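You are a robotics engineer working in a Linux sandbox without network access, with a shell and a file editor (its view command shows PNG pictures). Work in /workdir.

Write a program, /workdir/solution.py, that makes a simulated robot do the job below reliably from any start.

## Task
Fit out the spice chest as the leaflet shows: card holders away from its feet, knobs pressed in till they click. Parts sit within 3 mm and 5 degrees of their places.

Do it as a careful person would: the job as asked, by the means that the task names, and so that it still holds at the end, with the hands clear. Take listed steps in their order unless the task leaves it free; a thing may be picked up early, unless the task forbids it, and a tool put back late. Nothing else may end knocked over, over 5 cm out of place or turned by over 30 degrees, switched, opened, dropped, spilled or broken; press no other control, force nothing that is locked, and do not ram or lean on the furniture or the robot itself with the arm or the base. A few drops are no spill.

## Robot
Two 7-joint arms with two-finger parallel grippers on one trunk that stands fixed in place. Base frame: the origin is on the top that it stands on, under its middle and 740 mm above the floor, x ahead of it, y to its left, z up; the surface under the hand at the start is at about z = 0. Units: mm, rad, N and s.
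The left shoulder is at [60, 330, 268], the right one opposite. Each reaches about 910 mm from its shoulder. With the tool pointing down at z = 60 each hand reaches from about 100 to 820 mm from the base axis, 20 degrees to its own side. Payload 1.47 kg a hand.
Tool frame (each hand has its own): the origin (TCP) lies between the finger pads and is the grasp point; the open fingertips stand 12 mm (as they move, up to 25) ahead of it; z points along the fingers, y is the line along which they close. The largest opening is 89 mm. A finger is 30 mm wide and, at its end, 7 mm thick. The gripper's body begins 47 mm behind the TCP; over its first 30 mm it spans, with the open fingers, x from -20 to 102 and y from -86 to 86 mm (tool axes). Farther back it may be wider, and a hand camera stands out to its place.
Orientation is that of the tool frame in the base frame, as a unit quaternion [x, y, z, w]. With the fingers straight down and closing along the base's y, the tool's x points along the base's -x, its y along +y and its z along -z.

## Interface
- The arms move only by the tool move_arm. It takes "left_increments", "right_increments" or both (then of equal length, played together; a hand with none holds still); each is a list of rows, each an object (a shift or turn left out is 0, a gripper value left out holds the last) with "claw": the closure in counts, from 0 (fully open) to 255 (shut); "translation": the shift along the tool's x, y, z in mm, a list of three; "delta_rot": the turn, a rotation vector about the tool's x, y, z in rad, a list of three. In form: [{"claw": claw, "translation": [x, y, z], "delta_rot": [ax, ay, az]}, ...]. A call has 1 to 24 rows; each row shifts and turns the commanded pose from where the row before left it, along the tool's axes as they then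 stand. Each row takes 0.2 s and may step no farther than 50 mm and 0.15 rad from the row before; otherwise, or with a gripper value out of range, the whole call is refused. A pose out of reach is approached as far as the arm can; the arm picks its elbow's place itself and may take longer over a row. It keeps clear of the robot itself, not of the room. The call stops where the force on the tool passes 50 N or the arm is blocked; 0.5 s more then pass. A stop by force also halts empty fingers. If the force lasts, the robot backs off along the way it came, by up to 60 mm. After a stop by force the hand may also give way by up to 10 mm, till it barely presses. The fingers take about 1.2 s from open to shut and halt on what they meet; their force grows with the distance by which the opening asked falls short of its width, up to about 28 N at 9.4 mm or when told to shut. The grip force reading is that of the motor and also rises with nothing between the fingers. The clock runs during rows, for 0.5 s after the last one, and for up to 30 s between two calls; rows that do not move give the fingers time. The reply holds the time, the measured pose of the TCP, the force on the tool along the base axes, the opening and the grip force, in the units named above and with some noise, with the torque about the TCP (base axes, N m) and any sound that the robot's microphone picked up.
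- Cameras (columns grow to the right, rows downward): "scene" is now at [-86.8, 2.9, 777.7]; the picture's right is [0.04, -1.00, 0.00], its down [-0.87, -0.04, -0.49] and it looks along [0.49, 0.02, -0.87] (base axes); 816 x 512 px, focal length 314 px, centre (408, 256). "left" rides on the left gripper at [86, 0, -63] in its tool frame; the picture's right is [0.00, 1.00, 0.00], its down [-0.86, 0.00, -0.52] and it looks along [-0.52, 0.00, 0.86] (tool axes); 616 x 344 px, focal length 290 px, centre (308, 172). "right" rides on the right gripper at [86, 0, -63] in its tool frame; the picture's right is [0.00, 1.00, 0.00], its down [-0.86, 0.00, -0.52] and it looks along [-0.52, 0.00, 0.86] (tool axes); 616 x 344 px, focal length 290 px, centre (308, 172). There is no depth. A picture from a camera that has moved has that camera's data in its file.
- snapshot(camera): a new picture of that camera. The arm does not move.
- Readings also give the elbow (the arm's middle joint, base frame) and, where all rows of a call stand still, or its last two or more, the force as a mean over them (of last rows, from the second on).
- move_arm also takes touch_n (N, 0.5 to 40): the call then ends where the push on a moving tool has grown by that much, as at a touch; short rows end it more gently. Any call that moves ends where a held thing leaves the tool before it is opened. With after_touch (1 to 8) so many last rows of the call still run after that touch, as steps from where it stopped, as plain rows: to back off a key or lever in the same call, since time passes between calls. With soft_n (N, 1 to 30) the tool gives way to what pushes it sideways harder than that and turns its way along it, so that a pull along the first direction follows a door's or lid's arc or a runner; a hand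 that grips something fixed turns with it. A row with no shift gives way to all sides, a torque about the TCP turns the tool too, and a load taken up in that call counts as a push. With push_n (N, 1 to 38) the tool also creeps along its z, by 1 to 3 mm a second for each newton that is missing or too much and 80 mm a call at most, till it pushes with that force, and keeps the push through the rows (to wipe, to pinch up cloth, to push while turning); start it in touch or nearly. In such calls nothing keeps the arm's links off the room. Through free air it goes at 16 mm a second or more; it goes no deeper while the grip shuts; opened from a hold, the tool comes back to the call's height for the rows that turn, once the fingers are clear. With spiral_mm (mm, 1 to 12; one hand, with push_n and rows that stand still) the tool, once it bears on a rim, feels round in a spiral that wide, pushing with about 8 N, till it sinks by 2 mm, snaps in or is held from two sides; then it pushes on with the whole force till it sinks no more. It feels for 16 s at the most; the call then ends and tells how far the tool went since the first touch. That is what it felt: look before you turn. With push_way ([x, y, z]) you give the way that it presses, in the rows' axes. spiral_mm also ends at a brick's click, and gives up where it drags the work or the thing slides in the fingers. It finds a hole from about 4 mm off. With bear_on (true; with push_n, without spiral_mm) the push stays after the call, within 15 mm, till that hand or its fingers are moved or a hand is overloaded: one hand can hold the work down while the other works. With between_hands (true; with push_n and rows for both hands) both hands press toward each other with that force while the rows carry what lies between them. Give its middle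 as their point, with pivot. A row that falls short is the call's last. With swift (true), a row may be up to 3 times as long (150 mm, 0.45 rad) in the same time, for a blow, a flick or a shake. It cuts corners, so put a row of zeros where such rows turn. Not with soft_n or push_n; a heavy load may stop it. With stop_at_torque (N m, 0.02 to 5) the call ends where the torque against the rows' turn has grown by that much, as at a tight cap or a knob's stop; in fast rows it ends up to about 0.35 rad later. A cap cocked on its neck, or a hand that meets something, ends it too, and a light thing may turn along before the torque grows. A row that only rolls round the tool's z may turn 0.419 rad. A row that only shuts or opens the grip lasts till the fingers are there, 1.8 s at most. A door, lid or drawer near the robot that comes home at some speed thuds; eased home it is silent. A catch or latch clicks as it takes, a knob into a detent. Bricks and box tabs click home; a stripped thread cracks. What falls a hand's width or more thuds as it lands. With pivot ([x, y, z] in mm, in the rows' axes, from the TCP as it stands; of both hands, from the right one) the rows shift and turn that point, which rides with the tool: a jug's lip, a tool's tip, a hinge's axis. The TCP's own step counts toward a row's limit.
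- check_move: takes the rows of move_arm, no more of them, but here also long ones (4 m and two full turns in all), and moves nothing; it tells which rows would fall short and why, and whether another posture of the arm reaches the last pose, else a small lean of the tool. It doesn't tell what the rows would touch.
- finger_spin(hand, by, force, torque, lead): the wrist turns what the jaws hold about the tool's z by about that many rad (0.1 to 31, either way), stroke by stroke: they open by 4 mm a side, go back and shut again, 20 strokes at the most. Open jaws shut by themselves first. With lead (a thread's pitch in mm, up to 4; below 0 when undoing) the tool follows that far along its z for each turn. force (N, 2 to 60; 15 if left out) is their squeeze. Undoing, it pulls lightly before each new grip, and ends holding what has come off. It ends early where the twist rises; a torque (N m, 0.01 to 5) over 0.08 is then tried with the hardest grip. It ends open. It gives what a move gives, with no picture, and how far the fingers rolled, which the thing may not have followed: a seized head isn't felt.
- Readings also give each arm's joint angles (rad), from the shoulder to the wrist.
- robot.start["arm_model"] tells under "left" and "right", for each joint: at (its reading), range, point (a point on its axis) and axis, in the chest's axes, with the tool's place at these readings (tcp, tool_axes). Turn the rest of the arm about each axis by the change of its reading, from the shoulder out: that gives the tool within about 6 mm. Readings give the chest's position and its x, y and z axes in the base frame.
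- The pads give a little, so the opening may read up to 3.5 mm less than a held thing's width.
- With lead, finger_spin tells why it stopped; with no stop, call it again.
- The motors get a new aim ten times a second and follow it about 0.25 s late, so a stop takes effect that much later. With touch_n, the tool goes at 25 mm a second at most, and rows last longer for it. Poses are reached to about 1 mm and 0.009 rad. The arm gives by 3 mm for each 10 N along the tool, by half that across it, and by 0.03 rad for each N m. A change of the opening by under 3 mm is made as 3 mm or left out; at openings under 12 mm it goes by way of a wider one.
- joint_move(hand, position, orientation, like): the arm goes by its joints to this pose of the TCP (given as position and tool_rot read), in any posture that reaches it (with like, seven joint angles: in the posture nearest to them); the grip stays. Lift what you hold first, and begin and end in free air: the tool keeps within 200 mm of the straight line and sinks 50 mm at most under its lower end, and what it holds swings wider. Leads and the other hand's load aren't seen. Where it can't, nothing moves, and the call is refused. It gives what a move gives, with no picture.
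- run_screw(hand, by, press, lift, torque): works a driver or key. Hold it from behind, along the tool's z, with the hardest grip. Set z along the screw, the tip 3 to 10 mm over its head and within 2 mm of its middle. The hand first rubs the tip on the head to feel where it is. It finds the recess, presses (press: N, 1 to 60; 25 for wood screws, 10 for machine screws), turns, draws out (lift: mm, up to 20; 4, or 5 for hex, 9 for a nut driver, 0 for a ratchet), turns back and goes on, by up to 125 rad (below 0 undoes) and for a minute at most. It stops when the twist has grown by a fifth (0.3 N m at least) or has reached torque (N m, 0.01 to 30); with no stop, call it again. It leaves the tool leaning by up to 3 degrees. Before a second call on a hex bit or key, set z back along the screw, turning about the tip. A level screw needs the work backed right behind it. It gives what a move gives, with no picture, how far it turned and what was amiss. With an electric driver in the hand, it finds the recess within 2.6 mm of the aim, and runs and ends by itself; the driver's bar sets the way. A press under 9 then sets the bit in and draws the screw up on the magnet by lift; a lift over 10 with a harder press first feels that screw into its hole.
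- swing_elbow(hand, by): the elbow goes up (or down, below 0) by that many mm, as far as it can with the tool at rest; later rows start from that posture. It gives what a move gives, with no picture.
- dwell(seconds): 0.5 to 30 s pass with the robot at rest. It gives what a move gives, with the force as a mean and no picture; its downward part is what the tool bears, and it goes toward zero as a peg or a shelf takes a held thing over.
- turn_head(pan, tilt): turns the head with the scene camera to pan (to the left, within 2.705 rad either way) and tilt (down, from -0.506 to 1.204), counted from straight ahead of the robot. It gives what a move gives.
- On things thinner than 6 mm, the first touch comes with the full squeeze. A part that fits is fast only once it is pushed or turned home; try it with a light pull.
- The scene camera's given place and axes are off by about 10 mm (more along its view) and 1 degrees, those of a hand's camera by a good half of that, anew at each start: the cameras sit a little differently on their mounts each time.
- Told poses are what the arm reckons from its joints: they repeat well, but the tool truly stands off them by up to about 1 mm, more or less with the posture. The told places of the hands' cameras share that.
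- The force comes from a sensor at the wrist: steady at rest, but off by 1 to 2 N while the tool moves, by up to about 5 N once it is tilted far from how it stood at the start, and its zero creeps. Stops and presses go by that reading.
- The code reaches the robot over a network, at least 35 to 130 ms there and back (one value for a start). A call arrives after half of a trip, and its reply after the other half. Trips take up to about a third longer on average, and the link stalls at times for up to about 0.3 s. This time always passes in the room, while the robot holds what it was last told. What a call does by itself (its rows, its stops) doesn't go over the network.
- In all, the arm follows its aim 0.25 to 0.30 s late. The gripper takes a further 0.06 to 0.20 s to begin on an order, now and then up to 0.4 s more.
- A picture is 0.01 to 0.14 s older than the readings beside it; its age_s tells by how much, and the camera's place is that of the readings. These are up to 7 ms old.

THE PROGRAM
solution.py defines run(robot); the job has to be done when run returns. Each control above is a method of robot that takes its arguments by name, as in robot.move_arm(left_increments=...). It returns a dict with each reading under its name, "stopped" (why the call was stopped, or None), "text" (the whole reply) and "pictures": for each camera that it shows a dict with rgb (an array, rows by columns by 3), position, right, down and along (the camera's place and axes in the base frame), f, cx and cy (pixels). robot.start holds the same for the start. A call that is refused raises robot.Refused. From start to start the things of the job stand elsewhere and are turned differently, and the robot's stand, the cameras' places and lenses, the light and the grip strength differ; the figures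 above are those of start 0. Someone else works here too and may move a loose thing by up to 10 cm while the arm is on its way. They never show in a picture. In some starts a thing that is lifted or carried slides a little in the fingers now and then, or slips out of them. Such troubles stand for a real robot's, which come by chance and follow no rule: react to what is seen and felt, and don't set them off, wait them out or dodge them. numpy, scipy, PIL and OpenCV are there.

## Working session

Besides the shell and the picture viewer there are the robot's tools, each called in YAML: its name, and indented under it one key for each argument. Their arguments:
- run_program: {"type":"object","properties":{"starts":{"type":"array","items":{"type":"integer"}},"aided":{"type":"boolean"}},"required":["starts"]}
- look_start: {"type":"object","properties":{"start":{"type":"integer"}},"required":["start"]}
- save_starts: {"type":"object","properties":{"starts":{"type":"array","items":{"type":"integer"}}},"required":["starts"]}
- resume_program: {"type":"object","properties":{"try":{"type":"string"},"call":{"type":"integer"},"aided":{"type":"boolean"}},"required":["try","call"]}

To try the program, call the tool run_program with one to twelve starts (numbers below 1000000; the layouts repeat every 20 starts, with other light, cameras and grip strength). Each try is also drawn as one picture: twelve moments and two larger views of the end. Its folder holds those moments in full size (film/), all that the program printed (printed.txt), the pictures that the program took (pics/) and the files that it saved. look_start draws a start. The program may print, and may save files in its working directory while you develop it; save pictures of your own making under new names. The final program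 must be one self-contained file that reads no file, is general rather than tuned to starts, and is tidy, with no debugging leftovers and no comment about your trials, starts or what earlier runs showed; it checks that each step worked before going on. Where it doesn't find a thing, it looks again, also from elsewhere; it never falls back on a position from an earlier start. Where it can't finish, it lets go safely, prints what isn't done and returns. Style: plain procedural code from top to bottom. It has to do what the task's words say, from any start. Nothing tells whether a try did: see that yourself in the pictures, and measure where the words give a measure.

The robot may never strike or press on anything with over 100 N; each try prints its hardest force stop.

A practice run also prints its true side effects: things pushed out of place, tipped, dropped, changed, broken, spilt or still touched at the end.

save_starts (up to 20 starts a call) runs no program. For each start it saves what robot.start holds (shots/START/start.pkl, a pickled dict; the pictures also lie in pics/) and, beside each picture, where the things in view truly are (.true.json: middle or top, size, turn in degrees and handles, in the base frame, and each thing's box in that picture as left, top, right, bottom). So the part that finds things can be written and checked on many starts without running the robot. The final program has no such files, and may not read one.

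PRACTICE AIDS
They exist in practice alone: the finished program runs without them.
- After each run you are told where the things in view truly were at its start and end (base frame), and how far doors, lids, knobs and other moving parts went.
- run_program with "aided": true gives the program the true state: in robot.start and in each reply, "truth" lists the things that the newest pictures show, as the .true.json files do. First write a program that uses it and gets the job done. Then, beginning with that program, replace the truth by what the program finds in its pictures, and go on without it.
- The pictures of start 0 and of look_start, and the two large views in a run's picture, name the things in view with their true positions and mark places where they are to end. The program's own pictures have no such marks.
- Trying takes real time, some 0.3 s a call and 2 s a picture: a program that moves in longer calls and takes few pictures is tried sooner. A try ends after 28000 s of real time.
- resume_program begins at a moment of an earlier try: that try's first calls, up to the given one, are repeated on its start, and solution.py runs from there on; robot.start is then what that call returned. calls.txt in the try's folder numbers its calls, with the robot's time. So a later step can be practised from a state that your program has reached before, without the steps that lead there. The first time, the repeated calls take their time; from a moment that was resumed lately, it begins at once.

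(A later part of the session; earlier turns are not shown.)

```bash
cd /workdir && cat src/4_vision.py
```

```text
# ---------------------------------------------------------------- fitting models to pictures

COLOURS = (None, "grey", "white", "wood", "dark", "red", "other", "brown")
PLANAR = np.array([15, 15, 1e-3, 1e-5, 1e-5, 0.2])   # how far a standing thing's pose may give in a fit


def ramp(value, zero, one):
    return np.clip((value - zero) / (one - zero), 0, 1)


def camera_pose(shot):
    return frame_of(shot["position"], [shot["right"], shot["down"], shot["along"]])


def picture_from(camera, shot):
    """A picture with its camera's pose, its edges and how well each pixel matches each colour."""
    told = tool(camera) @ S["eye"][camera] if camera in HANDS else camera_pose(shot)
    rgb = cv2.GaussianBlur(np.asarray(shot["rgb"], np.float32), (0, 0), 0.7)
    value = rgb.mean(2)
    warm, yellow = np.log((rgb[..., 0] + 4) / (rgb[..., 1] + 4)), np.log((rgb[..., 1] + 4) / (rgb[..., 2] + 4))
    grey = (np.abs(warm - 0.04) < 0.14) & (np.abs(yellow - 0.04) < 0.14) & (value > 60) & (value < 200)
    cast = [np.median(np.r_[part[grey][::5], np.full(500, usual)]) for part, usual in ((warm, 0.09), (yellow, 0.1), (value, 130))]
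    warm, yellow, light = warm - cast[0], yellow - cast[1], value / cast[2]
    hue, strength = np.degrees(np.arctan2(yellow, warm)), np.hypot(warm, yellow)
    colours = [np.zeros_like(value),
               ramp(strength, 0.2, 0.1),
               ramp(strength, 0.25, 0.15) * ramp(light, 1.1, 1.3),
               np.maximum(ramp(strength, 0.08, 0.16) * ramp(hue, 42, 52) * ramp(hue, 120, 100),
                          ramp(light, 1.25, 1.4) * ramp(yellow - warm, 0.03, 0.08)),
               ramp(strength, 0.1, 0.22) * ramp(hue, 18, 28) * ramp(hue, 62, 50) * ramp(light, 1.05, 0.8),
               ramp(strength, 0.22, 0.36) * ramp(hue, 36, 29) * ramp(hue, -10, 0) * ramp(light, 0.2, 0.3),
               np.maximum(ramp(strength, 0.15, 0.25), ramp(light, 1.3, 1.45))]
    colours.append(colours[COLOURS.index("dark")] * (1 - colours[COLOURS.index("red")]))
    across, down = (cv2.Sobel(rgb, cv2.CV_32F, *way, scale=0.125) for way in ((1, 0), (0, 1)))
    slopes = np.dstack([(across * across).sum(2), 2 * (across * down).sum(2), (down * down).sum(2)])
    slopes /= (slopes[..., 0] + slopes[..., 2] + (0.05 * (value + 40)) ** 2)[..., None]
    picture = {"camera": camera, "told": told, "pose": told @ twist(S["mount"][camera]), "f": shot["f"], "rgb": rgb,
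               "centre": np.array([shot["cx"], shot["cy"]]) - 0.5, "colours": np.dstack(colours), "slopes": slopes}
    if camera in HANDS:
        picture["robot"] = hand_solids(camera)[:4] + hand_solids(OTHER[camera])
    else:
        picture["robot"] = [solid(np.eye(4), (-90, 30, -25, 25, 0, 280))] + [
            solid(shift(*ball[:3]), (0,) * 6, 0.9 * ball[3]) for hand in HANDS for ball in robot_balls(hand, joints(hand))]
    return picture


def look(camera):
    return picture_from(camera, S["robot"].snapshot(camera=camera)["pictures"][camera])


def hand_solids(hand):
    """What a hand hides in a picture: its fingers, then its body and its camera."""
    tip, half = tip_reach(opening(hand)), opening(hand) / 2
    boxes = [(-16, 16, *sorted((side * (half + 1), side * (half + thick))), -47, tip - back)
             for side in (-1, 1) for thick, back in ((7, 0), (14, 11))]
    boxes += [(-14, 14, -half - 48, half + 48, -70, tip - 48), (-45, 45, -55, 55, -260, -47), (45, 113, -17, 17, -115, -65)]
    return [solid(tool(hand), box, 1.5) for box in boxes]


def pixels(picture, points):
    """Where points in the camera's axes show in its picture."""
    return points[..., :2] / np.maximum(points[..., 2:], 1) * picture["f"] + picture["centre"]


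def within(picture, at, border=3):
    return ((at >= border) & (at <= np.array(picture["rgb"].shape[1::-1]) - 1 - border)).all(-1)


def sample(image, at, way=cv2.INTER_LINEAR):
    at = at.astype(np.float32)
    return cv2.remap(image, at[..., 0], at[..., 1], way, borderMode=cv2.BORDER_REPLICATE)


def first_hit(eye, points, solids, grow=0.0):
    """At what share of the way from the eye to each point the first solid lies."""
    hit = np.full(len(points), np.inf)
    if not len(points):
        return hit
    middle = points.mean(0)
    spread = np.linalg.norm(points - middle, axis=1).max()
    sight = np.linspace(eye, middle, 12)
    for into, half, radius in solids:
        half = half + radius + grow - 0.05
        if np.linalg.norm(np.maximum(np.abs(apply(into, sight)) - half, 0), axis=1).min() < spread + 50:
            start = apply(into, eye)
            way = apply(into, points) - start + 1e-9
            one, other = (-half - start) / way, (half - start) / way
            enter, leave = np.minimum(one, other).max(1), np.maximum(one, other).min(1)
            hit = np.where((enter < leave) & (leave >= 0), np.minimum(hit, enter), hit)
    return hit


def unhidden(eye, points, solids, grow=0.0):
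    """Which points the eye sees past the solids."""
    return first_hit(eye, points, solids, grow) > 1


def hiders(picture, without=None):
    return picture["robot"] + [one for thing in THINGS if thing is not without and thing["kind"] != "clutter"
                               for one in solids_of(thing["kind"], thing["pose"])]


@functools.cache
def box_model(kind):
    """Points on a shape's edges with their directions, and points on its skin with their colours."""
    boxes = SHAPES[kind]
    low, high = (np.array([box[first:6:2] for box in boxes], float) for first in (0, 1))
    size = np.linalg.norm(high.max(0) - low.min(0))

    def colour_at(points):
        found = np.zeros(len(points), int)
        for box, a, b in zip(boxes, low, high):
            found[((points > a) & (points < b)).all(1)] = COLOURS.index(box[6])
        return found

    def spaced(a, b, step):
        count = max(round((b - a) / step), 1)
        return a + (np.arange(count) + 0.5) * (b - a) / count

    edges, skin = [], []
    for (box, a, b), axis in itertools.product(zip(boxes, low, high), range(3)):
        along, u, v = np.roll(np.eye(3), -axis, 0) * [[1], [0.1], [0.1]]
        grid = [spaced(a[i], b[i], size / 55) if i == axis else (a[i], b[i]) for i in range(3)]
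        points = np.array(list(itertools.product(*grid)))
        q = [colour_at(points + s * u + t * v) for s in (-1, 1) for t in (-1, 1)]
        flat = ((q[0] == q[1]) & (q[2] == q[3])) | ((q[0] == q[2]) & (q[1] == q[3]))
        edges += [np.r_[point, along] for point in points[~flat]]
        grid = [(a[i], b[i]) if i == axis else spaced(a[i], b[i], size / 9) for i in range(3)]
        points = np.array(list(itertools.product(*grid)))
        bare = colour_at(points + 0.1 * along) * colour_at(points - 0.1 * along) == 0
        skin += [np.r_[point, COLOURS.index(box[6])] for point in points[bare]]
    for x, y, z, radius in BORES.get(kind, []):
        edges += [(x + radius * np.cos(t), y + radius * np.sin(t), z, -np.sin(t), np.cos(t), 0) for t in np.arange(16) * np.pi / 8]
    skin = np.array(skin)
    if kind in DRAWERS:
        card = DEPTHS[kind] / 2 - 8.7
        skin = skin[(skin[:, 2] < 0) | (np.abs(skin[:, 0]) > 15) | (np.abs(skin[:, 1] - card) > 6)]
        skin = np.vstack([skin, [(x, card + y, 1, COLOURS.index("white")) for x in range(-10, 11, 4) for y in (-1.5, 1.5)]])
    return np.unique(np.round(edges, 3), axis=0), skin


@functools.cache
def knob_model():
    """A grid of points on the knob with their normals."""
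    length = np.r_[0, np.cumsum(np.linalg.norm(np.diff(KNOB, axis=0), axis=1))]
    line = np.column_stack([np.interp(np.arange(0, length[-1], 0.5), length, column) for column in KNOB.T])
    dz, dr = unit(np.gradient(line, axis=0)).T
    angle = np.arange(48) * np.pi / 24

    def turned(z, r):
        return np.dstack([np.outer(r, np.cos(angle)), np.outer(r, np.sin(angle)), np.outer(z, np.ones(48))])

    return turned(*line.T), turned(-dr, dz)


# Points on the outline of the open fingers, with its direction there, in tool axes.
FINGER_EDGES = np.array([point for s in (-1, 1) for point in (
    [(x, 44.4 * s, 10.2, 1, 0, 0) for x in range(-11, 12)] + [(-14.5, 44.4 * s, z, 0, 0, 1) for z in range(-16, 9)]
    + [(15.8, 51.4 * s, z / 2, 0, 0, 1) for z in range(4, 17)] + [(14.2, y / 4 * s, 10.85, 0, 1, 0) for y in range(188, 200)])])


def outward(kind, eye):
    """The edges and the skin of a shape that face an eye, all in the shape's axes."""
    if kind == "fingers":
        return FINGER_EDGES, None
    if kind != "knob":
        own = [solid(np.eye(4), box) for box in SHAPES[kind]]
        return [part[unhidden(eye, part[:, :3], own)] for part in box_model(kind)]
    points, normals = knob_model()
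    facing = ((eye - points) * normals).sum(2) > 0
    rim = (facing != np.roll(facing, 1, 1)) | (facing != np.vstack([facing[:1], facing[:-1]]))
    rays = unit(points[rim] - eye)
    probes = (points[rim] + 0.5 * normals[rim])[:, None] + np.arange(-25.0, 25)[:, None] * rays[:, None]
    free = (np.hypot(probes[..., 0], probes[..., 1]) >= np.interp(probes[..., 2], *KNOB.T)).all(1)
    skin = 0.8 * points[::3, ::4][facing[::3, ::4]] + [0, 0, 2]
    return (np.hstack([points[rim], unit(np.cross(normals[rim], rays))])[free],
            np.c_[skin, np.full(len(skin), COLOURS.index("brown"))])


def image_normals(picture, seen, edges):
    at = pixels(picture, apply(seen, edges[:, :3]))
    along = unit(pixels(picture, apply(seen, edges[:, :3] + 0.1 * edges[:, 3:])) - at)
    return at, np.c_[-along[:, 1], along[:, 0]]


def scores(picture, kind, pose, solids, shifts=np.zeros((1, 3))):
    """How well edges and colours match with the shape at each shift from the pose, and how much of it shows."""
    eye, seen = picture["pose"][:3, 3], inv(picture["pose"]) @ pose
    total, shown = 1, 0
    for part in outward(kind, apply(inv(pose), eye)):
        part = part[::len(part) // 130 + 1] if len(shifts) > 1 else part
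        at = pixels(picture, apply(seen, part[:, :3]) + (shifts @ picture["pose"][:3, :3])[:, None])
        shows = within(picture, at) & unhidden(eye, apply(pose, part[:, :3]), solids)
        column, row = np.where(shows, np.moveaxis(at, 2, 0) + 0.5, 0).astype(int)
        if part.shape[1] == 6:
            x, y = image_normals(picture, seen, part)[1].T
            match = (picture["slopes"][row, column] * np.c_[x * x, x * y, y * y]).sum(2)
        else:
            match = picture["colours"][row, column, part[:, 3].astype(int)]
        total *= np.sqrt(np.where(shows, match, 0.4).mean(1).clip(0))
        shown += 0.5 * shows.mean(1)
    return total, shown


def search(picture, kind, poses, span, solids, plane=np.eye(3)[:2]):
    """The best match among the poses, each shifted by up to span in a plane: its score and pose."""
    best = (0.0, poses[0])
    for pose in poses:
        step = max(1.5 * np.linalg.norm(pose[:3, 3] - picture["pose"][:3, 3]) / picture["f"], span / 12)
        steps = np.arange(-round(span / step), round(span / step) + 1) * step
        shifts = np.array(list(itertools.product(steps, steps))) @ plane
        match = scores(picture, kind, pose, solids, shifts)[0]
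        if match.max() > best[0]:
            best = (match.max(), shift(*shifts[match.argmax()]) @ pose)
    return best


def edge_near(picture, at, normals, width):
    """The nearest clear edge across each point: its offset in pixels, and whether there is one."""
    steps = np.arange(-width - 1, width + 1.01, 0.5)
    profile = sample(picture["rgb"], at[:, None] + steps[:, None] * normals[:, None], cv2.INTER_CUBIC)
    slope = np.linalg.norm(profile[:, 2:] - profile[:, :-2], axis=2)
    before, peak, after = slope[:, :-2], slope[:, 1:-1], slope[:, 2:]
    merit = np.where((peak >= before) & (peak > after), peak * np.exp(-(steps[2:-2] / width) ** 2), 0)
    pick = np.arange(len(at)), merit.argmax(1)
    offset = steps[2:-2][pick[1]] + 0.25 * (before - after)[pick] / np.minimum((before - 2 * peak + after)[pick], -1e-6)
    return offset, (merit[pick] > 0) & (peak[pick] > 0.035 * (profile.mean((1, 2)) + 60))


def fit(views, give, widths=(4, 2.5, 1.5, 1.5)):
    """Adjusts parameters, each free by about its give, until the shapes' edges lie on those of the pictures.

    A view is a picture, a kind, the solids that may hide it, and its pose in the camera's axes as a function
    of the parameters. Gives the parameters and the share of the edge points that were found in place.
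    """
    x = np.zeros(len(give))
    for width in widths:
        pairs, count = [], 0
        for picture, kind, solids, seen in views:
            T = seen(x)
            edges = outward(kind, inv(T)[:3, 3])[0]
            at, normals = image_normals(picture, T, edges)
            shows = within(picture, at) & unhidden(picture["pose"][:3, 3], apply(picture["pose"] @ T, edges[:, :3]), solids)
            if shows.any():
                edges, at, normals, count = edges[shows], at[shows], normals[shows], count + shows.sum()
                offset, found = edge_near(picture, at, normals, width * (3 if kind == "fingers" else 1))
                pairs.append((picture, seen, edges[found, :3], normals[found], ((at * normals).sum(1) + offset)[found]))
        if not pairs:
            return x, 0.0

        def misses(y):
            return np.concatenate([(pixels(picture, apply(seen(y), points)) * normals).sum(1) - where
                                   for picture, seen, points, normals, where in pairs])

        miss = misses(x)
        J = np.column_stack([(misses(x + 1e-3 * nudge) - miss) * 1e3 for nudge in np.diag(give)])
        step = np.zeros(len(x))
        for _ in range(6):
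            weight = 1 / (1 + ((miss + J @ step) / (0.25 * width)) ** 2)
            step = -np.linalg.solve(J.T @ (weight[:, None] * J) + np.eye(len(x)), J.T @ (weight * miss) + x / give)
        x = x + step * give
    S["last fit"] = pairs, x #D
    return x, (np.abs(miss + J @ step) < 0.8).sum() / count


def nudged(pose, step):
    """The pose moved by a step along, and turned about, the room's axes through its own origin."""
    T = twist(np.r_[0, 0, 0, step[3:]]) @ pose
    T[:3, 3] = pose[:3, 3] + step[:3]
    return T


def refine(picture, kind, pose, solids, give=PLANAR, **options):
    into = inv(picture["pose"])
    x, share = fit([(picture, kind, solids, lambda x: into @ nudged(pose, x))], give, **options)
    return nudged(pose, x), share


def match_near(picture, kind, poses, span, solids):
    """Searches coarsely, then finely, then fits. Gives the score, how much shows, and the pose."""
    pose = search(picture, kind, poses, span, solids)[1]
    pose = search(picture, kind, turns(pose, range(-6, 7, 2)), 5, solids)[1]
    pose = refine(picture, kind, pose, solids)[0]
    score, shown = scores(picture, kind, pose, solids)
    return score[0], shown[0], pose


def colour_of(picture, colour):
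    return np.ascontiguousarray(picture["colours"][..., COLOURS.index(colour)])


def patches(picture, mask, height, size, solids, least=0.45):
    """Places at a height where the mask shows a patch of about this size that the solids do not hide."""
    step = max(size / 8, 2.5)
    grid = np.dstack(np.meshgrid(np.arange(-100, 1100, step), np.arange(-750, 750, step), [height])).astype(float)
    at = pixels(picture, apply(inv(picture["pose"]), grid))
    match = sample(mask, at) * within(picture, at)
    match[match > 0] *= unhidden(picture["pose"][:3, 3], grid[match > 0], solids, 3.0)
    match = cv2.GaussianBlur(match, (0, 0), 0.3 * size / step, borderType=cv2.BORDER_CONSTANT)
    tops = (match >= cv2.dilate(match, np.ones((7, 7)))) & (match > least)
    return grid[tops][np.argsort(-match[tops])]


def turns(pose, degrees):
    return [nudged(pose, np.radians([0, 0, 0, 0, 0, angle])) for angle in degrees]


def rough_judge(picture, kind, solids):
    """A quick and forgiving score for many poses at once, as a function of the poses and of the blur in pixels."""
    grid = np.dstack(np.meshgrid(*(np.arange(1, size + 1, 3) for size in picture["rgb"].shape[1::-1])))
    rays = np.c_[(grid.reshape(-1, 2) - picture["centre"]) / picture["f"], np.ones(grid[..., 0].size)]
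    depth = 1000 * first_hit(picture["pose"][:3, 3], apply(picture["pose"], 1000 * rays), solids, 2.0).reshape(grid.shape[:2])
    strength, gaps = picture["slopes"] @ [1, 0, 1], []
    for angle in np.arange(12) * np.pi / 12:
        across = picture["slopes"] @ [np.sin(angle) ** 2, -np.sin(angle) * np.cos(angle), np.cos(angle) ** 2]
        edge = cv2.morphologyEx(np.uint8((strength > 0.3) & (across > 0.94 * strength)), cv2.MORPH_OPEN, np.ones((2, 2)))
        gaps.append(cv2.distanceTransform(1 - edge, cv2.DIST_L2, 3))
    gaps, parts = np.dstack(gaps), [np.random.default_rng(0).permutation(part)[:count] for part, count in zip(box_model(kind), (70, 50))]
    low, high = (np.array([box[first:6:2] for box in SHAPES[kind]]) for first in (0, 1))
    middle, half = (low.min(0) + high.max(0)) / 2, (high.max(0) - low.min(0)) / 2

    def judge(poses, blur):
        seen, total = inv(picture["pose"]) @ poses, 1
        for part in parts:
            side = np.where(np.abs(part[:, :3] - middle) > half - 2.6, np.sign(part[:, :3] - middle), 0)
            facing = ((inv(seen)[:, None, :3, 3] - part[:, :3]) * side > 0).any(2)
            points = apply(seen, part[:, :3])
            at = pixels(picture, points)
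            inside = within(picture, at)
            column, row = np.where(inside, np.moveaxis(at, 2, 0) + 0.5, 0).astype(int)
            if part.shape[1] == 6:
                along = pixels(picture, apply(seen, part[:, :3] + part[:, 3:])) - at
                way = np.round(np.arctan2(along[..., 1], along[..., 0]) * 12 / np.pi).astype(int) % 12
                match = 1 / (1 + (gaps[row, column, way] / blur) ** 2)
            else:
                match = picture["colours"][row, column, part[:, 3].astype(int)]
            match = np.where(inside & (points[..., 2] < depth[row // 3, column // 3]), match, 0.35)
            total *= 0.05 + (match * facing).sum(1) / (facing.sum(1) + 1)
        return total

    return judge


def tumbled(pictures, screens, kind, place):
    """Poses that match the pictures for a part that lies propped any way near a place, by a narrowing random search."""
    judges = [rough_judge(picture, kind, solids) for picture, solids in zip(pictures, screens)]
    chance, centring = np.random.default_rng(0), shift(*-np.array(MIDDLE[kind]))

    def rated(middles, spins, blur):
        poses = np.tile(np.eye(4), (len(middles), 1, 1))
        poses[:, :3, :3], poses[:, :3, 3] = Rotation.from_quat(spins).as_matrix(), middles
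        return np.prod([judge(poses @ centring, blur) for judge in judges], 0)

    middles = np.c_[place[:2] + chance.normal(0, 35, (20000, 2)), chance.triangular(0, 30, 140, 20000)]
    spins = unit(chance.normal(size=(20000, 4)))
    for keep, steps, stride, blur in ((1000, 15, 10, 12), (300, 40, 6, 8), (80, 80, 3, 5), (12, 100, 1, 3)):
        merit = rated(middles, spins, blur)
        best = np.argsort(-merit)[:keep]
        middles, spins, merit = middles[best], spins[best], merit[best]
        for _ in range(steps):
            step = chance.normal(0, stride, (keep, 7)) * (chance.random((keep, 7)) < 0.6)
            tried = middles + step[:, :3], unit(spins + step[:, 3:] / 110)
            new = rated(*tried, blur)
            better = new > merit
            middles[better], spins[better], merit[better] = tried[0][better], tried[1][better], new[better]
    found = []
    for k in np.argsort(-merit):
        pose = shift(*middles[k]) @ twist(np.r_[0, 0, 0, Rotation.from_quat(spins[k]).as_rotvec()])
        if all(apart(pose, other)[0] > 5 for other in found):
            found.append(pose)
    poses = []
    for pose, flip in itertools.product(found[:3], (np.eye(4), turn("x", 180), turn("y", 180), turn("z", 180))):
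        views = [(picture, kind, solids, lambda x, into=inv(picture["pose"]) @ pose @ flip: into @ twist(x) @ centring)
                 for picture, solids in zip(pictures, screens)]
        poses.append(pose @ flip @ twist(fit(views, np.array([4, 4, 4, 0.1, 0.1, 0.1]), (6, 4, 2.5, 1.5))[0]) @ centring)
    return poses
```

```bash
cd /workdir && cat src/2_world.py; cat /tmp/b1.py; cat dev/fx.py
```

```text
# ---------------------------------------------------------------- the things

RIM = 80.0
HEIGHT = 74.0
COLUMNS = (-60.0, 0.0, 60.0)
ROWS = {"deep drawer": -23.0, "shallow drawer": 37.0}
DEPTHS = {"deep drawer": 61.0, "shallow drawer": 45.0}
HOLE = -4.0   # where a drawer's knob goes, from the middle of its front toward the card holder
DIVIDERS = ("long divider", "short divider")
DRAWERS = tuple(ROWS)
# The knob's outline from its tip to its crown: height above the shoulder it seats on, and radius.
KNOB = np.array([(-8, 0), (-8, 2.3), (-6.2, 3.8), (0, 3.8), (0, 7), (1.7, 7), (3.8, 5), (6.8, 5), (9.8, 9.5),
                 (18.3, 9.5), (21, 5.5), (22, 0)], float)
KNOB_HEAD = 14.0
RACK_SLOTS = (-65.0, 0.0, 65.0)
BLOCK_HOLES = [(x, y, 18.0) for x in (-42, 0, 42) for y in (-21, 21)]


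def drawer_boxes(depth):
    y = depth / 2
    return [(-26.5, 26.5, -y, y, -10, 0, "red"), (-26.25, 26.25, 0.25 - y, y - 2.5, -HEIGHT, -10, "wood")]


def chest_boxes():
    boxes = [(-98, 98, -65, 71, 0, 6), (-98, 98, -65, -57.5, 0, RIM), (-98, 98, 63.5, 71, 0, RIM),
             (-98, -90.5, -65, 71, 0, RIM), (90.5, 98, -65, 71, 0, RIM)]
    for x0, x1 in ((-91, -33.5), (-26.5, 26.5), (33.5, 91)):
        boxes += [(x0, x1, -58, -54, 0, RIM), (x0, x1, 60, 64, 0, RIM)]
    for y0, y1 in ((-58, 7.5), (14.5, 64)):
        boxes += [(-91, -87, y0, y1, 0, RIM), (87, 91, y0, y1, 0, RIM)]
    boxes.append((-104, 104, 70.9, 79, 0, 83))
    return [box + ("dark",) for box in boxes]


# Each thing as boxes (x from, to, y from, to, z from, to, colour). The origin of a divider or a drawer is the
# middle of its top. The chest's y runs away from its feet, a drawer's y toward its card holder.
SHAPES = {
    "chest": chest_boxes(),
    "long divider": [(-90, 90, -2.8, 2.8, -HEIGHT, -37, "wood")] + [
        (x0, x1, -2.8, 2.8, -38, 0, "wood") for x0, x1 in ((-90, -33.4), (-26.6, 26.6), (33.4, 90))],
    "short divider": [(-60, 60, -2.8, 2.8, -37, 0, "wood")] + [
        (x0, x1, -2.8, 2.8, -HEIGHT, -36, "wood") for x0, x1 in ((-60, 4.6), (11.4, 60))],
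    "deep drawer": drawer_boxes(DEPTHS["deep drawer"]),
    "shallow drawer": drawer_boxes(DEPTHS["shallow drawer"]),
    "knob": [(-7.5, 7.5, -7.5, 7.5, 0, 21, "brown"), (-3, 3, -3, 3, -7, 0, "brown")],
    "rack": [(-99, 99, -85, 85, 0, 6, "wood")],
    "full rack": [(-99, 99, -85, 85, 0, 6, "wood")] + [(-60, 60, y - 3, y + 3, 5, RIM, "wood") for y in RACK_SLOTS],
    "block": [(-65, 65, -42, 42, 0, 18, "wood")],
    "leaflet": [(-210, 210, 0, 297, -3, 0, "white")],
    "back board": [(-730, 730, 0, 18, 0, 405, "wood")],
    "clutter": [(-55, 55, -55, 55, 0, 100, "other")],
}
BORES = {"block": [(*hole, 4.5) for hole in BLOCK_HOLES], **{kind: [(0, HOLE, 0, 4.1)] for kind in DRAWERS}}
# What else belongs to a thing: the chest's feet and cleats, the rack's posts, the leaflet's prop.
BULK = {
    "chest": [(-83, -58, -79, -65, 0, 78), (58, 83, -79, -65, 0, 78),
              (-116, -98, -42, 42, 0, 22), (98, 116, -42, 42, 0, 22), (-42, 42, -83, -65, 0, 22), (-42, 42, 79, 97, 0, 22)],
    "rack": [(x - 12, x + 12, y + s - 5, y + s + 5, 0, 26) for x in (-43, 43) for y in RACK_SLOTS for s in (-9, 9)],
    "leaflet": [(-210, 210, 0, 297, -170, -3)],
    "back board": [(-2000, 2000, -12, 18, 0, 430)],
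}

COUNTS = {"long divider": 1, "short divider": 2, "deep drawer": 3, "shallow drawer": 3, "knob": 6}
MIDDLE = {kind: (0, 0, KNOB_HEAD if kind == "knob" else -HEIGHT / 2) for kind in COUNTS}
# The ways in which a part may lie, the handiest first.
RESTS = {kind: [np.eye(4), turn("x", 90), turn("x", -90), turn("y", 90), turn("y", -90), turn("x", 180)] for kind in COUNTS}
RESTS["knob"] = [turn("y", 76), turn("y", 180)]

S = {}        # the robot, its latest readings, its arms and what is known about its cameras
THINGS = []   # each with its kind and pose; a held one also with its hand and its pose in that hand


def new_thing(kind, pose):
    THINGS.append({"kind": kind, "pose": pose, "home": pose, "hand": None, "score": 1.0, "sure": False, "fails": 0,
                   "tried": [], "fell": False, "done": False})
    return THINGS[-1]


def forget(*things):
    THINGS[:] = [thing for thing in THINGS if not any(thing is one for one in things)]


def of_kind(*kinds):
    return [thing for thing in THINGS if thing["kind"] in kinds]


def loose(*kinds):
    return [thing for thing in of_kind(*kinds) if not thing["done"]]


def family(kind):
    """The kinds that look alike."""
    return DRAWERS if kind in DRAWERS else (kind,)


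def middle_of(thing):
    return apply(thing["pose"], MIDDLE[thing["kind"]])


def lowest(kind, pose):
    """The height of a part's lowest point."""
    if kind == "knob":
        return (pose[2, 3] + KNOB[:, 0] * pose[2, 2] - KNOB[:, 1] * np.hypot(*pose[2, :2])).min()
    return min(apply(pose, list(itertools.product(box[0:2], box[2:4], box[4:6])))[:, 2].min() for box in SHAPES[kind])


def resting(kind, tipped):
    """The pose of a part that lies so tipped on the bench, with its middle over the origin."""
    pose = tipped @ inv(shift(*MIDDLE[kind]))
    return raised(pose, -lowest(kind, pose))


def solid(pose, box, radius=0.0):
    """A box with rounded edges: the way into its axes, half its size, and the radius."""
    low, high = np.array(box[0:6:2], float), np.array(box[1:6:2], float)
    return inv(pose @ shift(*(low + high) / 2)), (high - low) / 2, radius


def solids_of(kind, pose):
    return [solid(pose, box) for box in SHAPES[kind] + BULK.get(kind, [])]


def robot_balls(hand, q):
    """A few balls round an arm and its hand."""
    T, balls = arm_balls(S["arms"][hand], q)
    gripper = np.array([(0, -45, -15, 35), (0, 45, -15, 35), (0, 0, -85, 70), (0, 0, -150, 45), (90, 0, -80, 30.0)])
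    return np.vstack([balls[0], carried(T, gripper)[0]])


def obstacles(hand, without=None, other=PARKED):
    """All that this hand's arm must not touch, the bench first, with the other arm in the given posture."""
    solids = [solid(np.eye(4), (-3000, 3000, -3000, 3000, -500, 0)), solid(np.eye(4), (-150, 25, -15, 15, 0, 800), 20)]
    solids += [solid(shift(*arm["shoulder"][:2]), (0, 0, 0, 0, 0, 110), 68) for arm in S["arms"].values()]
    for thing in THINGS:
        if thing is not without and thing["hand"] != hand:
            solids += solids_of(thing["kind"], thing["pose"])
    return solids + [solid(shift(*ball[:3]), (0,) * 6, ball[3] + 15) for ball in robot_balls(OTHER[hand], other)]


def clearance(balls, solids, enough=60.0):
    """For each row of balls, the smallest gap to the solids, up to enough."""
    gap = np.full(len(balls), float(enough))
    middle = balls[..., :3].mean(1)
    extent = (np.linalg.norm(balls[..., :3] - middle[:, None], axis=2) + balls[..., 3]).max(1)
    for into, half, radius in solids:
        rough = np.linalg.norm(np.maximum(np.abs(apply(into, middle)) - half, 0), axis=1) - radius - extent
        near = np.flatnonzero(rough < gap)
        if len(near):
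            outside = np.maximum(np.abs(apply(into, balls[near, :, :3])) - half, 0)
            gap[near] = np.minimum(gap[near], (np.linalg.norm(outside, axis=2) - radius - balls[near, :, 3]).min(1))
    return gap


def part_balls(kind, pose):
    """Small balls spread through a part."""
    balls = []
    for box in SHAPES[kind]:
        steps = [np.linspace(a + 2.9, b - 2.9, int((b - a) / 22) + 2) for a, b in zip(box[0:6:2], box[1:6:2])]
        balls += itertools.product(*steps, [2.9])
    return carried(pose[None], np.array(balls))[0]
exec(open('/workdir/dev/fx.py').read())
def leaflet(picture,chest):
    solids=hiders(picture)
    places = near(patches(picture, colour_of(picture, "white"), 130, 250, solids, 0.25), chest[:3, 3], 600)[:3]
    guesses=[]
    for place in places:
        facing = np.degrees(np.arctan2(*(place - chest[:3, 3])[1::-1])) - 90
        guesses+=[([shift(*place[:2]) @ turn("z", facing + yaw) @ shift(x,y) @ turn("x", 62) for yaw in range(-36, 37, 3)], 66) for x in (-60,60) for y in (-90,-210)]
    return sorted([match_near(picture,'leaflet',poses,span,solids) for poses,span in guesses],key=lambda m:-m[0])
def board(picture, chest, leaflet):
    frame = turns(chest, [90 * round((heading(leaflet) - heading(chest)) / 90)])[0]
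    ahead = apply(inv(frame), leaflet[:3, 3])[1] + np.arange(120, 400, 4)
    grid = apply(frame, np.dstack(np.meshgrid(np.arange(-700, 701, 20), ahead, [0])))
    at = pixels(picture, apply(inv(picture["pose"]), grid))
    shows = within(picture, at) & unhidden(picture["pose"][:3, 3], grid.reshape(-1, 3), hiders(picture)).reshape(at.shape[:2])
    bench, wood = (sample(colour_of(picture, colour), at) * shows for colour in ("grey", "wood"))
    steps = [(bench[k - 6:k].mean(0) * wood[k:k + 6].mean(0) * wood[k:k + 20].mean(0)).sum() for k in range(6, len(ahead) - 20)]
    return max(steps), frame @ shift(y=ahead[6 + np.argmax(steps)])
for k,(tag,s,run) in enumerate(cases()):
    if k%2!=int(sys.argv[1]): continue
    p=case(tag,s,run); t=time.time(); sc,sh,C=find_fixture(p,'chest'); T=chest_true(s)
    if C is None or apart(C,T)[0]>45: print(tag,s,'CHEST BAD %.2f'%sc); continue
    new_thing('chest',C); T[:3,3]=C[:3,3]; t=time.time(); m=leaflet(p,C); t=time.time()-t
    if not m: print(tag,s,'no leaflet'); continue
    new_thing('leaflet',m[0][2]); L=inv(T)@m[0][2]; b,B=board(p,C,m[0][2])
    lf=[t for t in truth(s) if 'leaflet' in t['name']]; e=(apply(m[0][2],[0,148,0])[:2]-lf[0]['centre'][:2]).round() if lf else ''
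    print(tag,s,round(heading(T)),'chest %.2f'%sc,'leaf',np.array([m[0][0],max([x[0] for x in m if apart(x[2],m[0][2])[0]>40]+[0])]),'%.2f'%m[0][1],L[:2,3].round(),round(heading(L)),e,'board %.1f'%b,(inv(T)@B)[:2,3].round(),'%.1fs'%t)
# fx.py PART: fixtures in start pictures and in parked head pictures, against the truth
exec(open('/workdir/dev/off.py').read())
def chest_true(s):
    ld=[t for t in truth(s) if 'long' in t['name']][0]; return shift(*ld['centre'][:2])@turn('z',ld['yaw'])@shift(265,-107)
def cases():
    seen=set()
    for run in sorted((os.path.basename(d) for d in glob.glob('/workdir/runs/0[2-9]*_*') if os.path.exists(d+'/snaps.pkl')),reverse=True):
        s=int(run.split('start')[-1])
        if s in seen or int(run[:3])<23: continue
        seen.add(s); yield 'P',s,run
    for s in sorted(int(os.path.basename(d)) for d in glob.glob('/workdir/shots/*')):
        if s>=20: yield 'S',s,None
def case(tag,s,run):
    if tag=='P':
        L=snaps(run); p=load(L[0],mount={c:np.zeros(6) for c in ('left','right','scene')})
    else:
        start(s); st=pickle.load(open(f'/workdir/shots/{s}/start.pkl','rb')); S['reply']=dict(st); p=picture_from('scene',st['pictures']['scene']); p['raw']=st['pictures']['scene']['rgb']
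    THINGS.clear(); return p
```

```bash
cd /workdir && cat src/1_base.py src/3_motion.py
```

```text
"""Fits out the spice chest: long divider, short dividers, deep drawers, shallow drawers, knobs.

Poses are 4 x 4 matrices in mm. Every part is measured by fitting its model to pictures: where it
lies, again in the fingers, and once more in its place.
"""
import contextlib
import functools
import itertools

import cv2
import numpy as np
from scipy.optimize import least_squares
from scipy.sparse.csgraph import dijkstra
from scipy.spatial.transform import Rotation

HANDS = ("left", "right")
OTHER = {"left": "right", "right": "left"}
PARKED = np.array([0.0, -0.8, 0.0, 1.5, 0.0, 2.1, 0.0])
OPEN = 88.7
UP = np.array([0.0, 0.0, 1.0])


class Trouble(Exception):
    """A step did not work out."""


# ---------------------------------------------------------------- poses

def shift(x=0.0, y=0.0, z=0.0):
    T = np.eye(4)
    T[:3, 3] = x, y, z
    return T


def twist(step):
    """The pose for three shifts and a rotation vector."""
    T = shift(*step[:3])
    T[:3, :3] = Rotation.from_rotvec(step[3:]).as_matrix()
    return T


def turn(axis, degrees):
    T = np.eye(4)
    i, j = {"x": (1, 2), "y": (2, 0), "z": (0, 1)}[axis]
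    T[i, i] = T[j, j] = np.cos(np.radians(degrees))
    T[j, i] = np.sin(np.radians(degrees))
    T[i, j] = -T[j, i]
    return T


def inv(T):
    return np.linalg.inv(T)


def apply(T, points):
    return np.asarray(points, float) @ np.swapaxes(T[..., :3, :3], -1, -2) + (
        T[:3, 3] if T.ndim == 2 else T[..., None, :3, 3])


def unit(v):
    v = np.asarray(v, float)
    return v / np.maximum(np.linalg.norm(v, axis=-1, keepdims=True), 1e-9)


def rotation_vector(T):
    return Rotation.from_matrix(T[..., :3, :3]).as_rotvec()


def heading(T):
    return np.degrees(np.arctan2(T[1, 0], T[0, 0]))


def apart(A, B):
    """The distance in mm and the angle in degrees between two poses."""
    return np.linalg.norm(A[:3, 3] - B[:3, 3]), np.degrees(np.linalg.norm(rotation_vector(inv(A) @ B)))


def frame_of(origin, axes):
    T = shift(*origin)
    T[:3, :3] = Rotation.from_matrix(np.transpose(axes)).as_matrix()
    return T


def frame_along(origin, z):
    """A pose at origin whose z axis is z."""
    x = unit(np.cross(np.eye(3)[np.argmin(np.abs(z))], z))
    return frame_of(origin, [x, np.cross(unit(z), x), unit(z)])


def raised(T, height):
    return shift(z=height) @ T


def backed(tools, distance):
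    """Tool poses drawn back upward, as steeply as they can without the fingers moving sideways."""
    tools = np.array(tools)
    tools[..., :3, 3] += distance * unit(UP - tools[..., :3, 1] * tools[..., 2:3, 1])
    return tools


DOWN = turn("x", 180)


# ---------------------------------------------------------------- the arms

def arm_chain(model, trunk):
    """The fixed transforms between an arm's joints, from the robot's own description."""
    frames = [trunk @ frame_along(p, a) for p, a in zip(model["point"], model["axis"])]
    frames.append(trunk @ frame_of(model["tcp"], model["tool_axes"]))
    links = [frames[0]] + [inv(a) @ b for a, b in zip(frames, frames[1:])]
    return {"links": links, "at": np.array(model["at"]), "range": np.array(model["range"]),
            "side": np.sign(frames[0][2, 2]), "shoulder": frames[1][:3, 3]}


def forward(arm, q):
    """Tool poses, joint points and joint axes for rows of joint angles."""
    q = np.reshape(q, (-1, 7)) - arm["at"]
    T = np.tile(arm["links"][0], (len(q), 1, 1))
    points, axes = np.empty((2, len(q), 7, 3))
    for i in range(7):
        points[:, i], axes[:, i] = T[:, :3, 3], T[:, :3, 2]
        c, s = np.cos(q[:, i, None]), np.sin(q[:, i, None])
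        T[:, :, 0], T[:, :, 1] = c * T[:, :, 0] + s * T[:, :, 1], c * T[:, :, 1] - s * T[:, :, 0]
        T = T @ arm["links"][i + 1]
    return T, points, axes


def inverse(arm, goals, seeds, swivel=1.0, steps=30):
    """Joint angles near the seeds that reach the goals, and which of them do so clear of the limits."""
    q = np.array(seeds, float)
    low, high = arm["range"][:, 0] + 0.1, arm["range"][:, 1] - 0.1
    low[3] = 0.62
    ease = np.array([1, 1, swivel, 1, 1, 1, 1.0])
    todo = np.arange(len(q))
    for _ in range(steps):
        T, points, axes = forward(arm, q[todo])
        error = np.hstack([(goals[todo, :3, 3] - T[:, :3, 3]) / 300,
                           rotation_vector(goals[todo, :3, :3] @ T[:, :3, :3].transpose(0, 2, 1))])
        off = np.abs(error).max(1) > 5e-4
        todo = todo[off]
        if not len(todo):
            break
        J = np.concatenate([np.cross(axes[off], T[off, None, :3, 3] - points[off]) / 300, axes[off]], 2) * ease[:, None]
        step = ease * (J @ np.linalg.solve(J.transpose(0, 2, 1) @ J + 1e-3 * np.eye(6), error[off, :, None]))[..., 0]
        q[todo] += step * np.minimum(1, 0.5 / np.abs(step[:, :6]).max(1, keepdims=True).clip(1e-9))
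        q[:, :6] = np.clip(q[:, :6], low[:6], high[:6])
    good = np.ones(len(q), bool)
    good[todo] = False
    if swivel < 1:
        q[:, 6] = (q[:, 6] + np.pi) % (2 * np.pi) - np.pi
    return q, good & (q[:, 6] > low[6]) & (q[:, 6] < high[6])


def postures(arm, goals, swivel):
    """Elbow-up postures for the goals, with the upper arm rolled by about swivel."""
    wrist = goals[:, :3, 3] - 240 * goals[:, :3, 2] - arm["shoulder"]
    seeds = np.tile([0.0, 0.2, swivel, 1.8, 0.0, 1.3, 0.0], (len(goals), 1))
    seeds[:, 0] = arm["side"] * np.arctan2(wrist[:, 1], wrist[:, 0]) - 0.8 * swivel
    T = forward(arm, seeds)[0]
    local = T[:, :3, :3].transpose(0, 2, 1) @ goals[:, :3, :3]
    seeds[:, 6] = arm["side"] * np.arctan2(local[:, 1, 0] - local[:, 0, 1], local[:, 0, 0] + local[:, 1, 1])
    return inverse(arm, goals, seeds, swivel=0.05)


# Balls that cover an arm: joint point, (axis, distance along it) twice, radius.
ARM_BALLS = [(1, 1, 0, 2, 0, 50), (1, 1, 40, 2, 0, 50), (1, 1, 78, 2, 0, 52), (1, 1, 78, 2, 50, 52),
             (1, 1, 78, 2, 100, 52), (1, 1, 40, 2, 105, 50), (1, 1, 0, 2, 120, 48), (1, 1, 0, 2, 170, 47),
             (1, 1, 0, 2, 215, 47), (1, 1, 20, 2, 260, 50), (3, 3, 25, 2, 0, 47), (3, 3, -25, 2, 0, 45),
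             (3, 3, -72, 2, 0, 45), (4, 3, -72, 4, -300, 45), (4, 3, -30, 4, -270, 47), (4, 3, 0, 4, -255, 45),
             (4, 3, 0, 4, -210, 44), (4, 3, 0, 4, -165, 44), (4, 5, -35, 4, -115, 40), (4, 5, -62, 4, -60, 38),
             (5, 5, -55, 6, 0, 42), (5, 5, -5, 6, 0, 46), (6, 5, 0, 6, -105, 48), (6, 5, 0, 6, -55, 46),
             (6, 5, 0, 6, -5, 44)]


def arm_balls(arm, q):
    """Tool poses and the balls (x, y, z, radius) round the arm's links."""
    T, points, axes = forward(arm, q)
    axes = axes * arm["side"]
    balls = np.empty((len(T), len(ARM_BALLS), 4))
    for k, (joint, a, along_a, b, along_b, radius) in enumerate(ARM_BALLS):
        balls[:, k, :3] = points[:, joint] + along_a * axes[:, a] + along_b * axes[:, b]
        balls[:, k, 3] = radius
    return T, balls


def tip_reach(width):
    """How far the fingertips stand ahead of the TCP: they swing on 55 mm links."""
    return np.sqrt(55.0 ** 2 - (width / 2 - 8.9) ** 2) - 30.0


def hand_balls(width):
    """The balls round the gripper at an opening, in tool axes."""
    tip, half = tip_reach(width), width / 2
    balls = []
    for s in (-1, 1):
        balls += [(x, s * (half + 3.5), tip - z, 3.5) for x in (-12.5, -6, 0, 6, 12.5) for z in (3.5, 10)]
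        balls += [(x, s * (half + 6.5), tip - z, 7) for x in (-10, 0, 10) for z in (19, 29, 39)]
        balls += [(x, s * (half + 10), tip - 50, 11) for x in (-8, 8)]
        balls += [(0, s * (half + 24), tip - 62, 13), (0, s * (half + 35), tip - 76, 14)]
        balls += [(x, s * y, -57, 13) for x in (-16, 16) for y in (14, 40)]
        balls += [(0, s * 22, z, 37) for z in (-85, -120)]
    balls += [(-46, 0, -95, 22), (-46, 0, -115, 22), (0, 0, -150, 42), (94, 0, -79, 22), (72, 0, -96, 12),
              (52, 0, -110, 12)]
    return np.array(balls, float)


def carried(T, balls):
    """Balls given in tool axes, at tool poses T."""
    radii = np.broadcast_to(balls[:, 3:], (len(T), len(balls), 1))
    return np.concatenate([apply(T, balls[:, :3]), radii], 2)


def own_gap(arm, q, balls):
    """The gap between balls that ride on the tool and the same arm's column, shoulder and upper arm."""
    gap, folded = np.full(len(q), 60.0), q[:, 3] > 1.9
    if folded.any():
        T, links = arm_balls(arm, q[folded])
        column = links[:, :1] - [(0, 0, depth, 0) for depth in (45, 90, 135)]
        one, other = carried(T, balls)[:, :, None], np.hstack([column, links[:, :10]])[:, None]
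        gap[folded] = (np.linalg.norm(one[..., :3] - other[..., :3], axis=3) - one[..., 3] - other[..., 3]).min((1, 2))
    return gap


# ---------------------------------------------------------------- moving

def order(control, **arguments):
    """Calls a control and keeps its readings."""
    reply = getattr(S["robot"], control)(**arguments)
    S["reply"] = reply
    S["clicks"] += any(word in str(reply.get("heard")) for word in ("snap", "click"))
    for thing in THINGS:
        if thing["hand"]:
            thing["pose"] = tool(thing["hand"]) @ thing["held"]
    if reply["stopped"] and "as was asked" not in reply["stopped"]: log("   STOP:", reply["stopped"][:130]) #D
    return reply


def tool(hand):
    T = shift(*S["reply"][hand + "_position"])
    T[:3, :3] = Rotation.from_quat(S["reply"][hand + "_tool_rot"]).as_matrix()
    return T


def joints(hand):
    return np.array(S["reply"][hand + "_joint angles"])


def opening(hand):
    return S["reply"][hand + "_grip_width"]


def force(hand):
    return np.array(S["reply"].get(hand + "_mean force", S["reply"][hand + "_contact_force"]))


def load_of(hand):
    return next((thing for thing in THINGS if thing["hand"] == hand), None)


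def lose(thing, how):
    thing.update(hand=None, fell=True)
    forget(thing)
    raise Trouble(f"the {thing['kind']} {how}")


def check_load(hand):
    thing = load_of(hand)
    if thing and ("left the tool" in (S["reply"]["stopped"] or "") or opening(hand) < 2):
        lose(thing, "slipped out of the fingers")


def between(A, B, pace=45.0):
    """Poses on the straight way from A to B, each no more than one row from the last."""
    spin = rotation_vector(inv(A) @ B)
    count = int(max(apart(A, B)[0] / pace, np.linalg.norm(spin) / 0.14)) + 1
    way = []
    for share in np.arange(1, count + 1) / count:
        way.append(A @ twist(np.r_[0, 0, 0, spin * share]))
        way[-1][:3, 3] = A[:3, 3] + (B - A)[:3, 3] * share
    return way


def glide(hand, *poses, pace=30.0, rest=0, **options):
    """Moves the tool straight through the poses. Gives the reason why it stopped short, if it did."""
    way = [S["aim"][hand]]
    for pose in poses:
        way += between(way[-1], pose, pace)
    steps = [inv(a) @ b for a, b in zip(way, way[1:])] + [np.eye(4)] * rest
    rows = [{"translation": step[:3, 3].tolist(), "delta_rot": rotation_vector(step).tolist()} for step in steps]
    for first in range(0, len(rows), 24):
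        stopped = order("move_arm", **{hand + "_increments": rows[first:first + 24]}, **options)["stopped"]
        S["aim"][hand] = tool(hand) if stopped or "soft_n" in options else way[-1]
        check_load(hand)
        if stopped:
            return stopped
    return None


def set_fingers(hand, width):
    claw = int(np.clip(round((OPEN - width) / 0.349), 0, 255))
    order("move_arm", **{hand + "_increments": [{"claw": claw}]})


def posture_costs(hand, q, good, solids):
    """What speaks against each posture: things near the arm, joint limits, a stretched or folded arm, a straight wrist."""
    arm, costs = S["arms"][hand], np.full(len(q), np.inf)
    if good.any():
        q = q[good]
        gripper = hand_balls(OPEN)
        gap = np.minimum(clearance(arm_balls(arm, q)[1], solids), own_gap(arm, q, gripper[gripper[:, 3] > 5]))
        spare = np.minimum(q - arm["range"][:, 0], arm["range"][:, 1] - q).min(1)
        excess = np.array([0.4 - spare, 0.95 - q[:, 3], q[:, 3] - 2.7, 0.45 - np.abs(q[:, 5])])
        costs[good] = np.where(gap > 12, 2 * (1 - gap / 60) ** 2, np.inf) + [6, 4, 6, 6] @ excess.clip(0)
    return costs


def reach(hand, goals, solids):
    """The best posture for each tool pose and its cost, which is infinite where there is none."""
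    best, costs = np.zeros((len(goals), 7)), np.full(len(goals), np.inf)
    for swivel in (0.0, 0.5, -0.5, 1.0, -1.0):
        todo = np.flatnonzero(costs > abs(swivel) + 0.3)
        if len(todo):
            q, good = postures(S["arms"][hand], goals[todo], swivel)
            cost = abs(swivel) + posture_costs(hand, q, good, solids)
            better = cost < costs[todo]
            best[todo[better]], costs[todo[better]] = q[better], cost[better]
    return best, costs


def route(hand, goal, attempt):
    """Postures that lead to the goal posture with the arm, the hand and its load clear of everything.

    Each attempt after the first takes another detour.
    """
    arm, solids, start = S["arms"][hand], obstacles(hand, other=joints(OTHER[hand])), joints(hand)
    balls, load = hand_balls(opening(hand)), load_of(hand)
    if load:
        balls = np.vstack([balls, part_balls(load["kind"], load["held"])])

    def bodies(q):
        T, links = arm_balls(arm, q)
        return links, carried(T, balls)

    def fitting(q, margin):
        """Which postures keep the margin. Near an end of the way that has less, it is enough to draw off."""
        good = own_gap(arm, q, balls) > least
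        for body, end, room in zip(bodies(q), ends, rooms):
            moved = np.linalg.norm(body[:, None, :, :3] - end[..., :3], axis=3)
            body[..., 3] += np.minimum((room[:, None] + 0.1 * moved).min(1), margin)
            good &= clearance(body, solids, 1) > 0
        return good

    @functools.cache
    def free(a, b):
        q = np.linspace(nodes[a], nodes[b], int(np.abs((nodes[b] - nodes[a]) * sway).max() / 0.03) + 4)
        return fitting(q[2::7], margin).all() and fitting(q, margin).all()

    ends, sway = bodies(np.array([start, goal])), np.array([1, 1, 1, 1, 0.5, 0.5, 0.3])
    rooms = [clearance(end, solids, 23) - 3 for end in ends]
    least = min(own_gap(arm, np.array([start, goal]), balls).min() - 3, 20)
    chance = np.random.default_rng(attempt)
    for margin, count in ((30, 0), (30, 150), (12, 400)):
        shares = np.repeat(chance.uniform(-0.3, 1.3, (count, 3)).clip(0, 1), (1, 3, 3), axis=1)
        vias = start + (goal - start) * shares + chance.normal(0, sway, (count, 7)) * chance.choice([0.12, 0.3, 0.6], (count, 1))
        vias = vias[((vias > arm["range"][:, 0] + 0.12) & (vias < arm["range"][:, 1] - 0.12)).all(1) & (vias[:, 3] > 0.7)]
        vias = vias[(forward(arm, vias)[0][:, 2, 2] < -0.2) & fitting(vias, margin + 5)]
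        nodes = np.vstack([start, goal, vias])
        lengths = np.linalg.norm(nodes[:, None] - nodes, axis=2) + 0.5
        if attempt > 1:
            lengths[0, 1] = lengths[1, 0] = np.inf
        free.cache_clear()
        for _ in range(2 * count + 1):
            after, way = dijkstra(lengths, indices=1, return_predecessors=True)[1], [0]
            while after[way[-1]] >= 0:
                way.append(after[way[-1]])
            blocked = next((step for step in zip(way, way[1:]) if not free(*step)), None)
            if not blocked:
                break
            lengths[blocked] = lengths[blocked[::-1]] = np.inf
        if not blocked and way[-1] == 1:
            return nodes[way]
    raise Trouble("no free way for the arm")


def legs(arm, a, b):
    """Splits a swing until the tool keeps close to the straight line in each piece."""
    path = forward(arm, np.linspace(a, b, 9))[0][:, :3, 3]
    bow = path - np.linspace(path[0], path[-1], 9)
    if np.abs(b - a)[:6].max() < 1.2 and abs(b - a)[6] < 2.8 and np.abs(bow).max() < 80 and bow[:, 2].min() > -25:
        return [b]
    return legs(arm, a, (a + b) / 2) + legs(arm, (a + b) / 2, b)


def in_posture(hand, q, slack=30):
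    """Whether every link of the arm is about where these joint angles put it."""
    wanted, found = arm_balls(S["arms"][hand], [q, joints(hand)])[1]
    return np.linalg.norm(wanted - found, axis=1).max() < slack and abs(joints(hand) - q)[4:].max() < 0.5


def swing(hand, q, pose):
    """One move by the joints. Tells whether the robot took it."""
    try:
        stopped = order("joint_move", hand=hand, position=pose[:3, 3].tolist(), like=q.tolist(),
                        orientation=Rotation.from_matrix(pose[:3, :3]).as_quat().tolist())["stopped"]
    except S["robot"].Refused:
        log("   refused", joints(hand), q) #D
        return False
    S["aim"][hand] = tool(hand) if stopped else pose
    check_load(hand)
    if stopped:
        raise Trouble(f"the {hand} arm met something")
    return True


def travel(hand, goal, pose=None):
    """Swings the arm to a posture; pose is the exact tool pose that it stands for."""
    arm = S["arms"][hand]
    for attempt in range(5):
        way = route(hand, goal, attempt)
        stops = [q for a, b in zip(way, way[1:]) for q in legs(arm, a, b)]
        for q in stops:
            last = q is stops[-1]
            if not swing(hand, q, pose if last and pose is not None else forward(arm, q)[0][0]):
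                break
            if not in_posture(hand, q, 60 if last else 30):
                log("   posture off", joints(hand) - q, q) #D
                break
        else:
            return
    raise Trouble(f"the {hand} arm cannot swing there")


def go(hand, pose):
    """Brings the tool to a pose by a free way, with the other arm parked."""
    q, cost = reach(hand, pose[None], obstacles(hand))
    if not np.isfinite(cost[0]):
        raise Trouble("out of reach")
    park(OTHER[hand])
    travel(hand, q[0], pose)


def park(hand):
    """Takes an arm out of the way. If it cannot swing from where it is, it first feels its way up and forward."""
    if not in_posture(hand, PARKED):
        try:
            travel(hand, PARKED)
        except Trouble:
            glide(hand, shift(40, 0, 90) @ tool(hand), pace=5, touch_n=8)
            travel(hand, PARKED)
```

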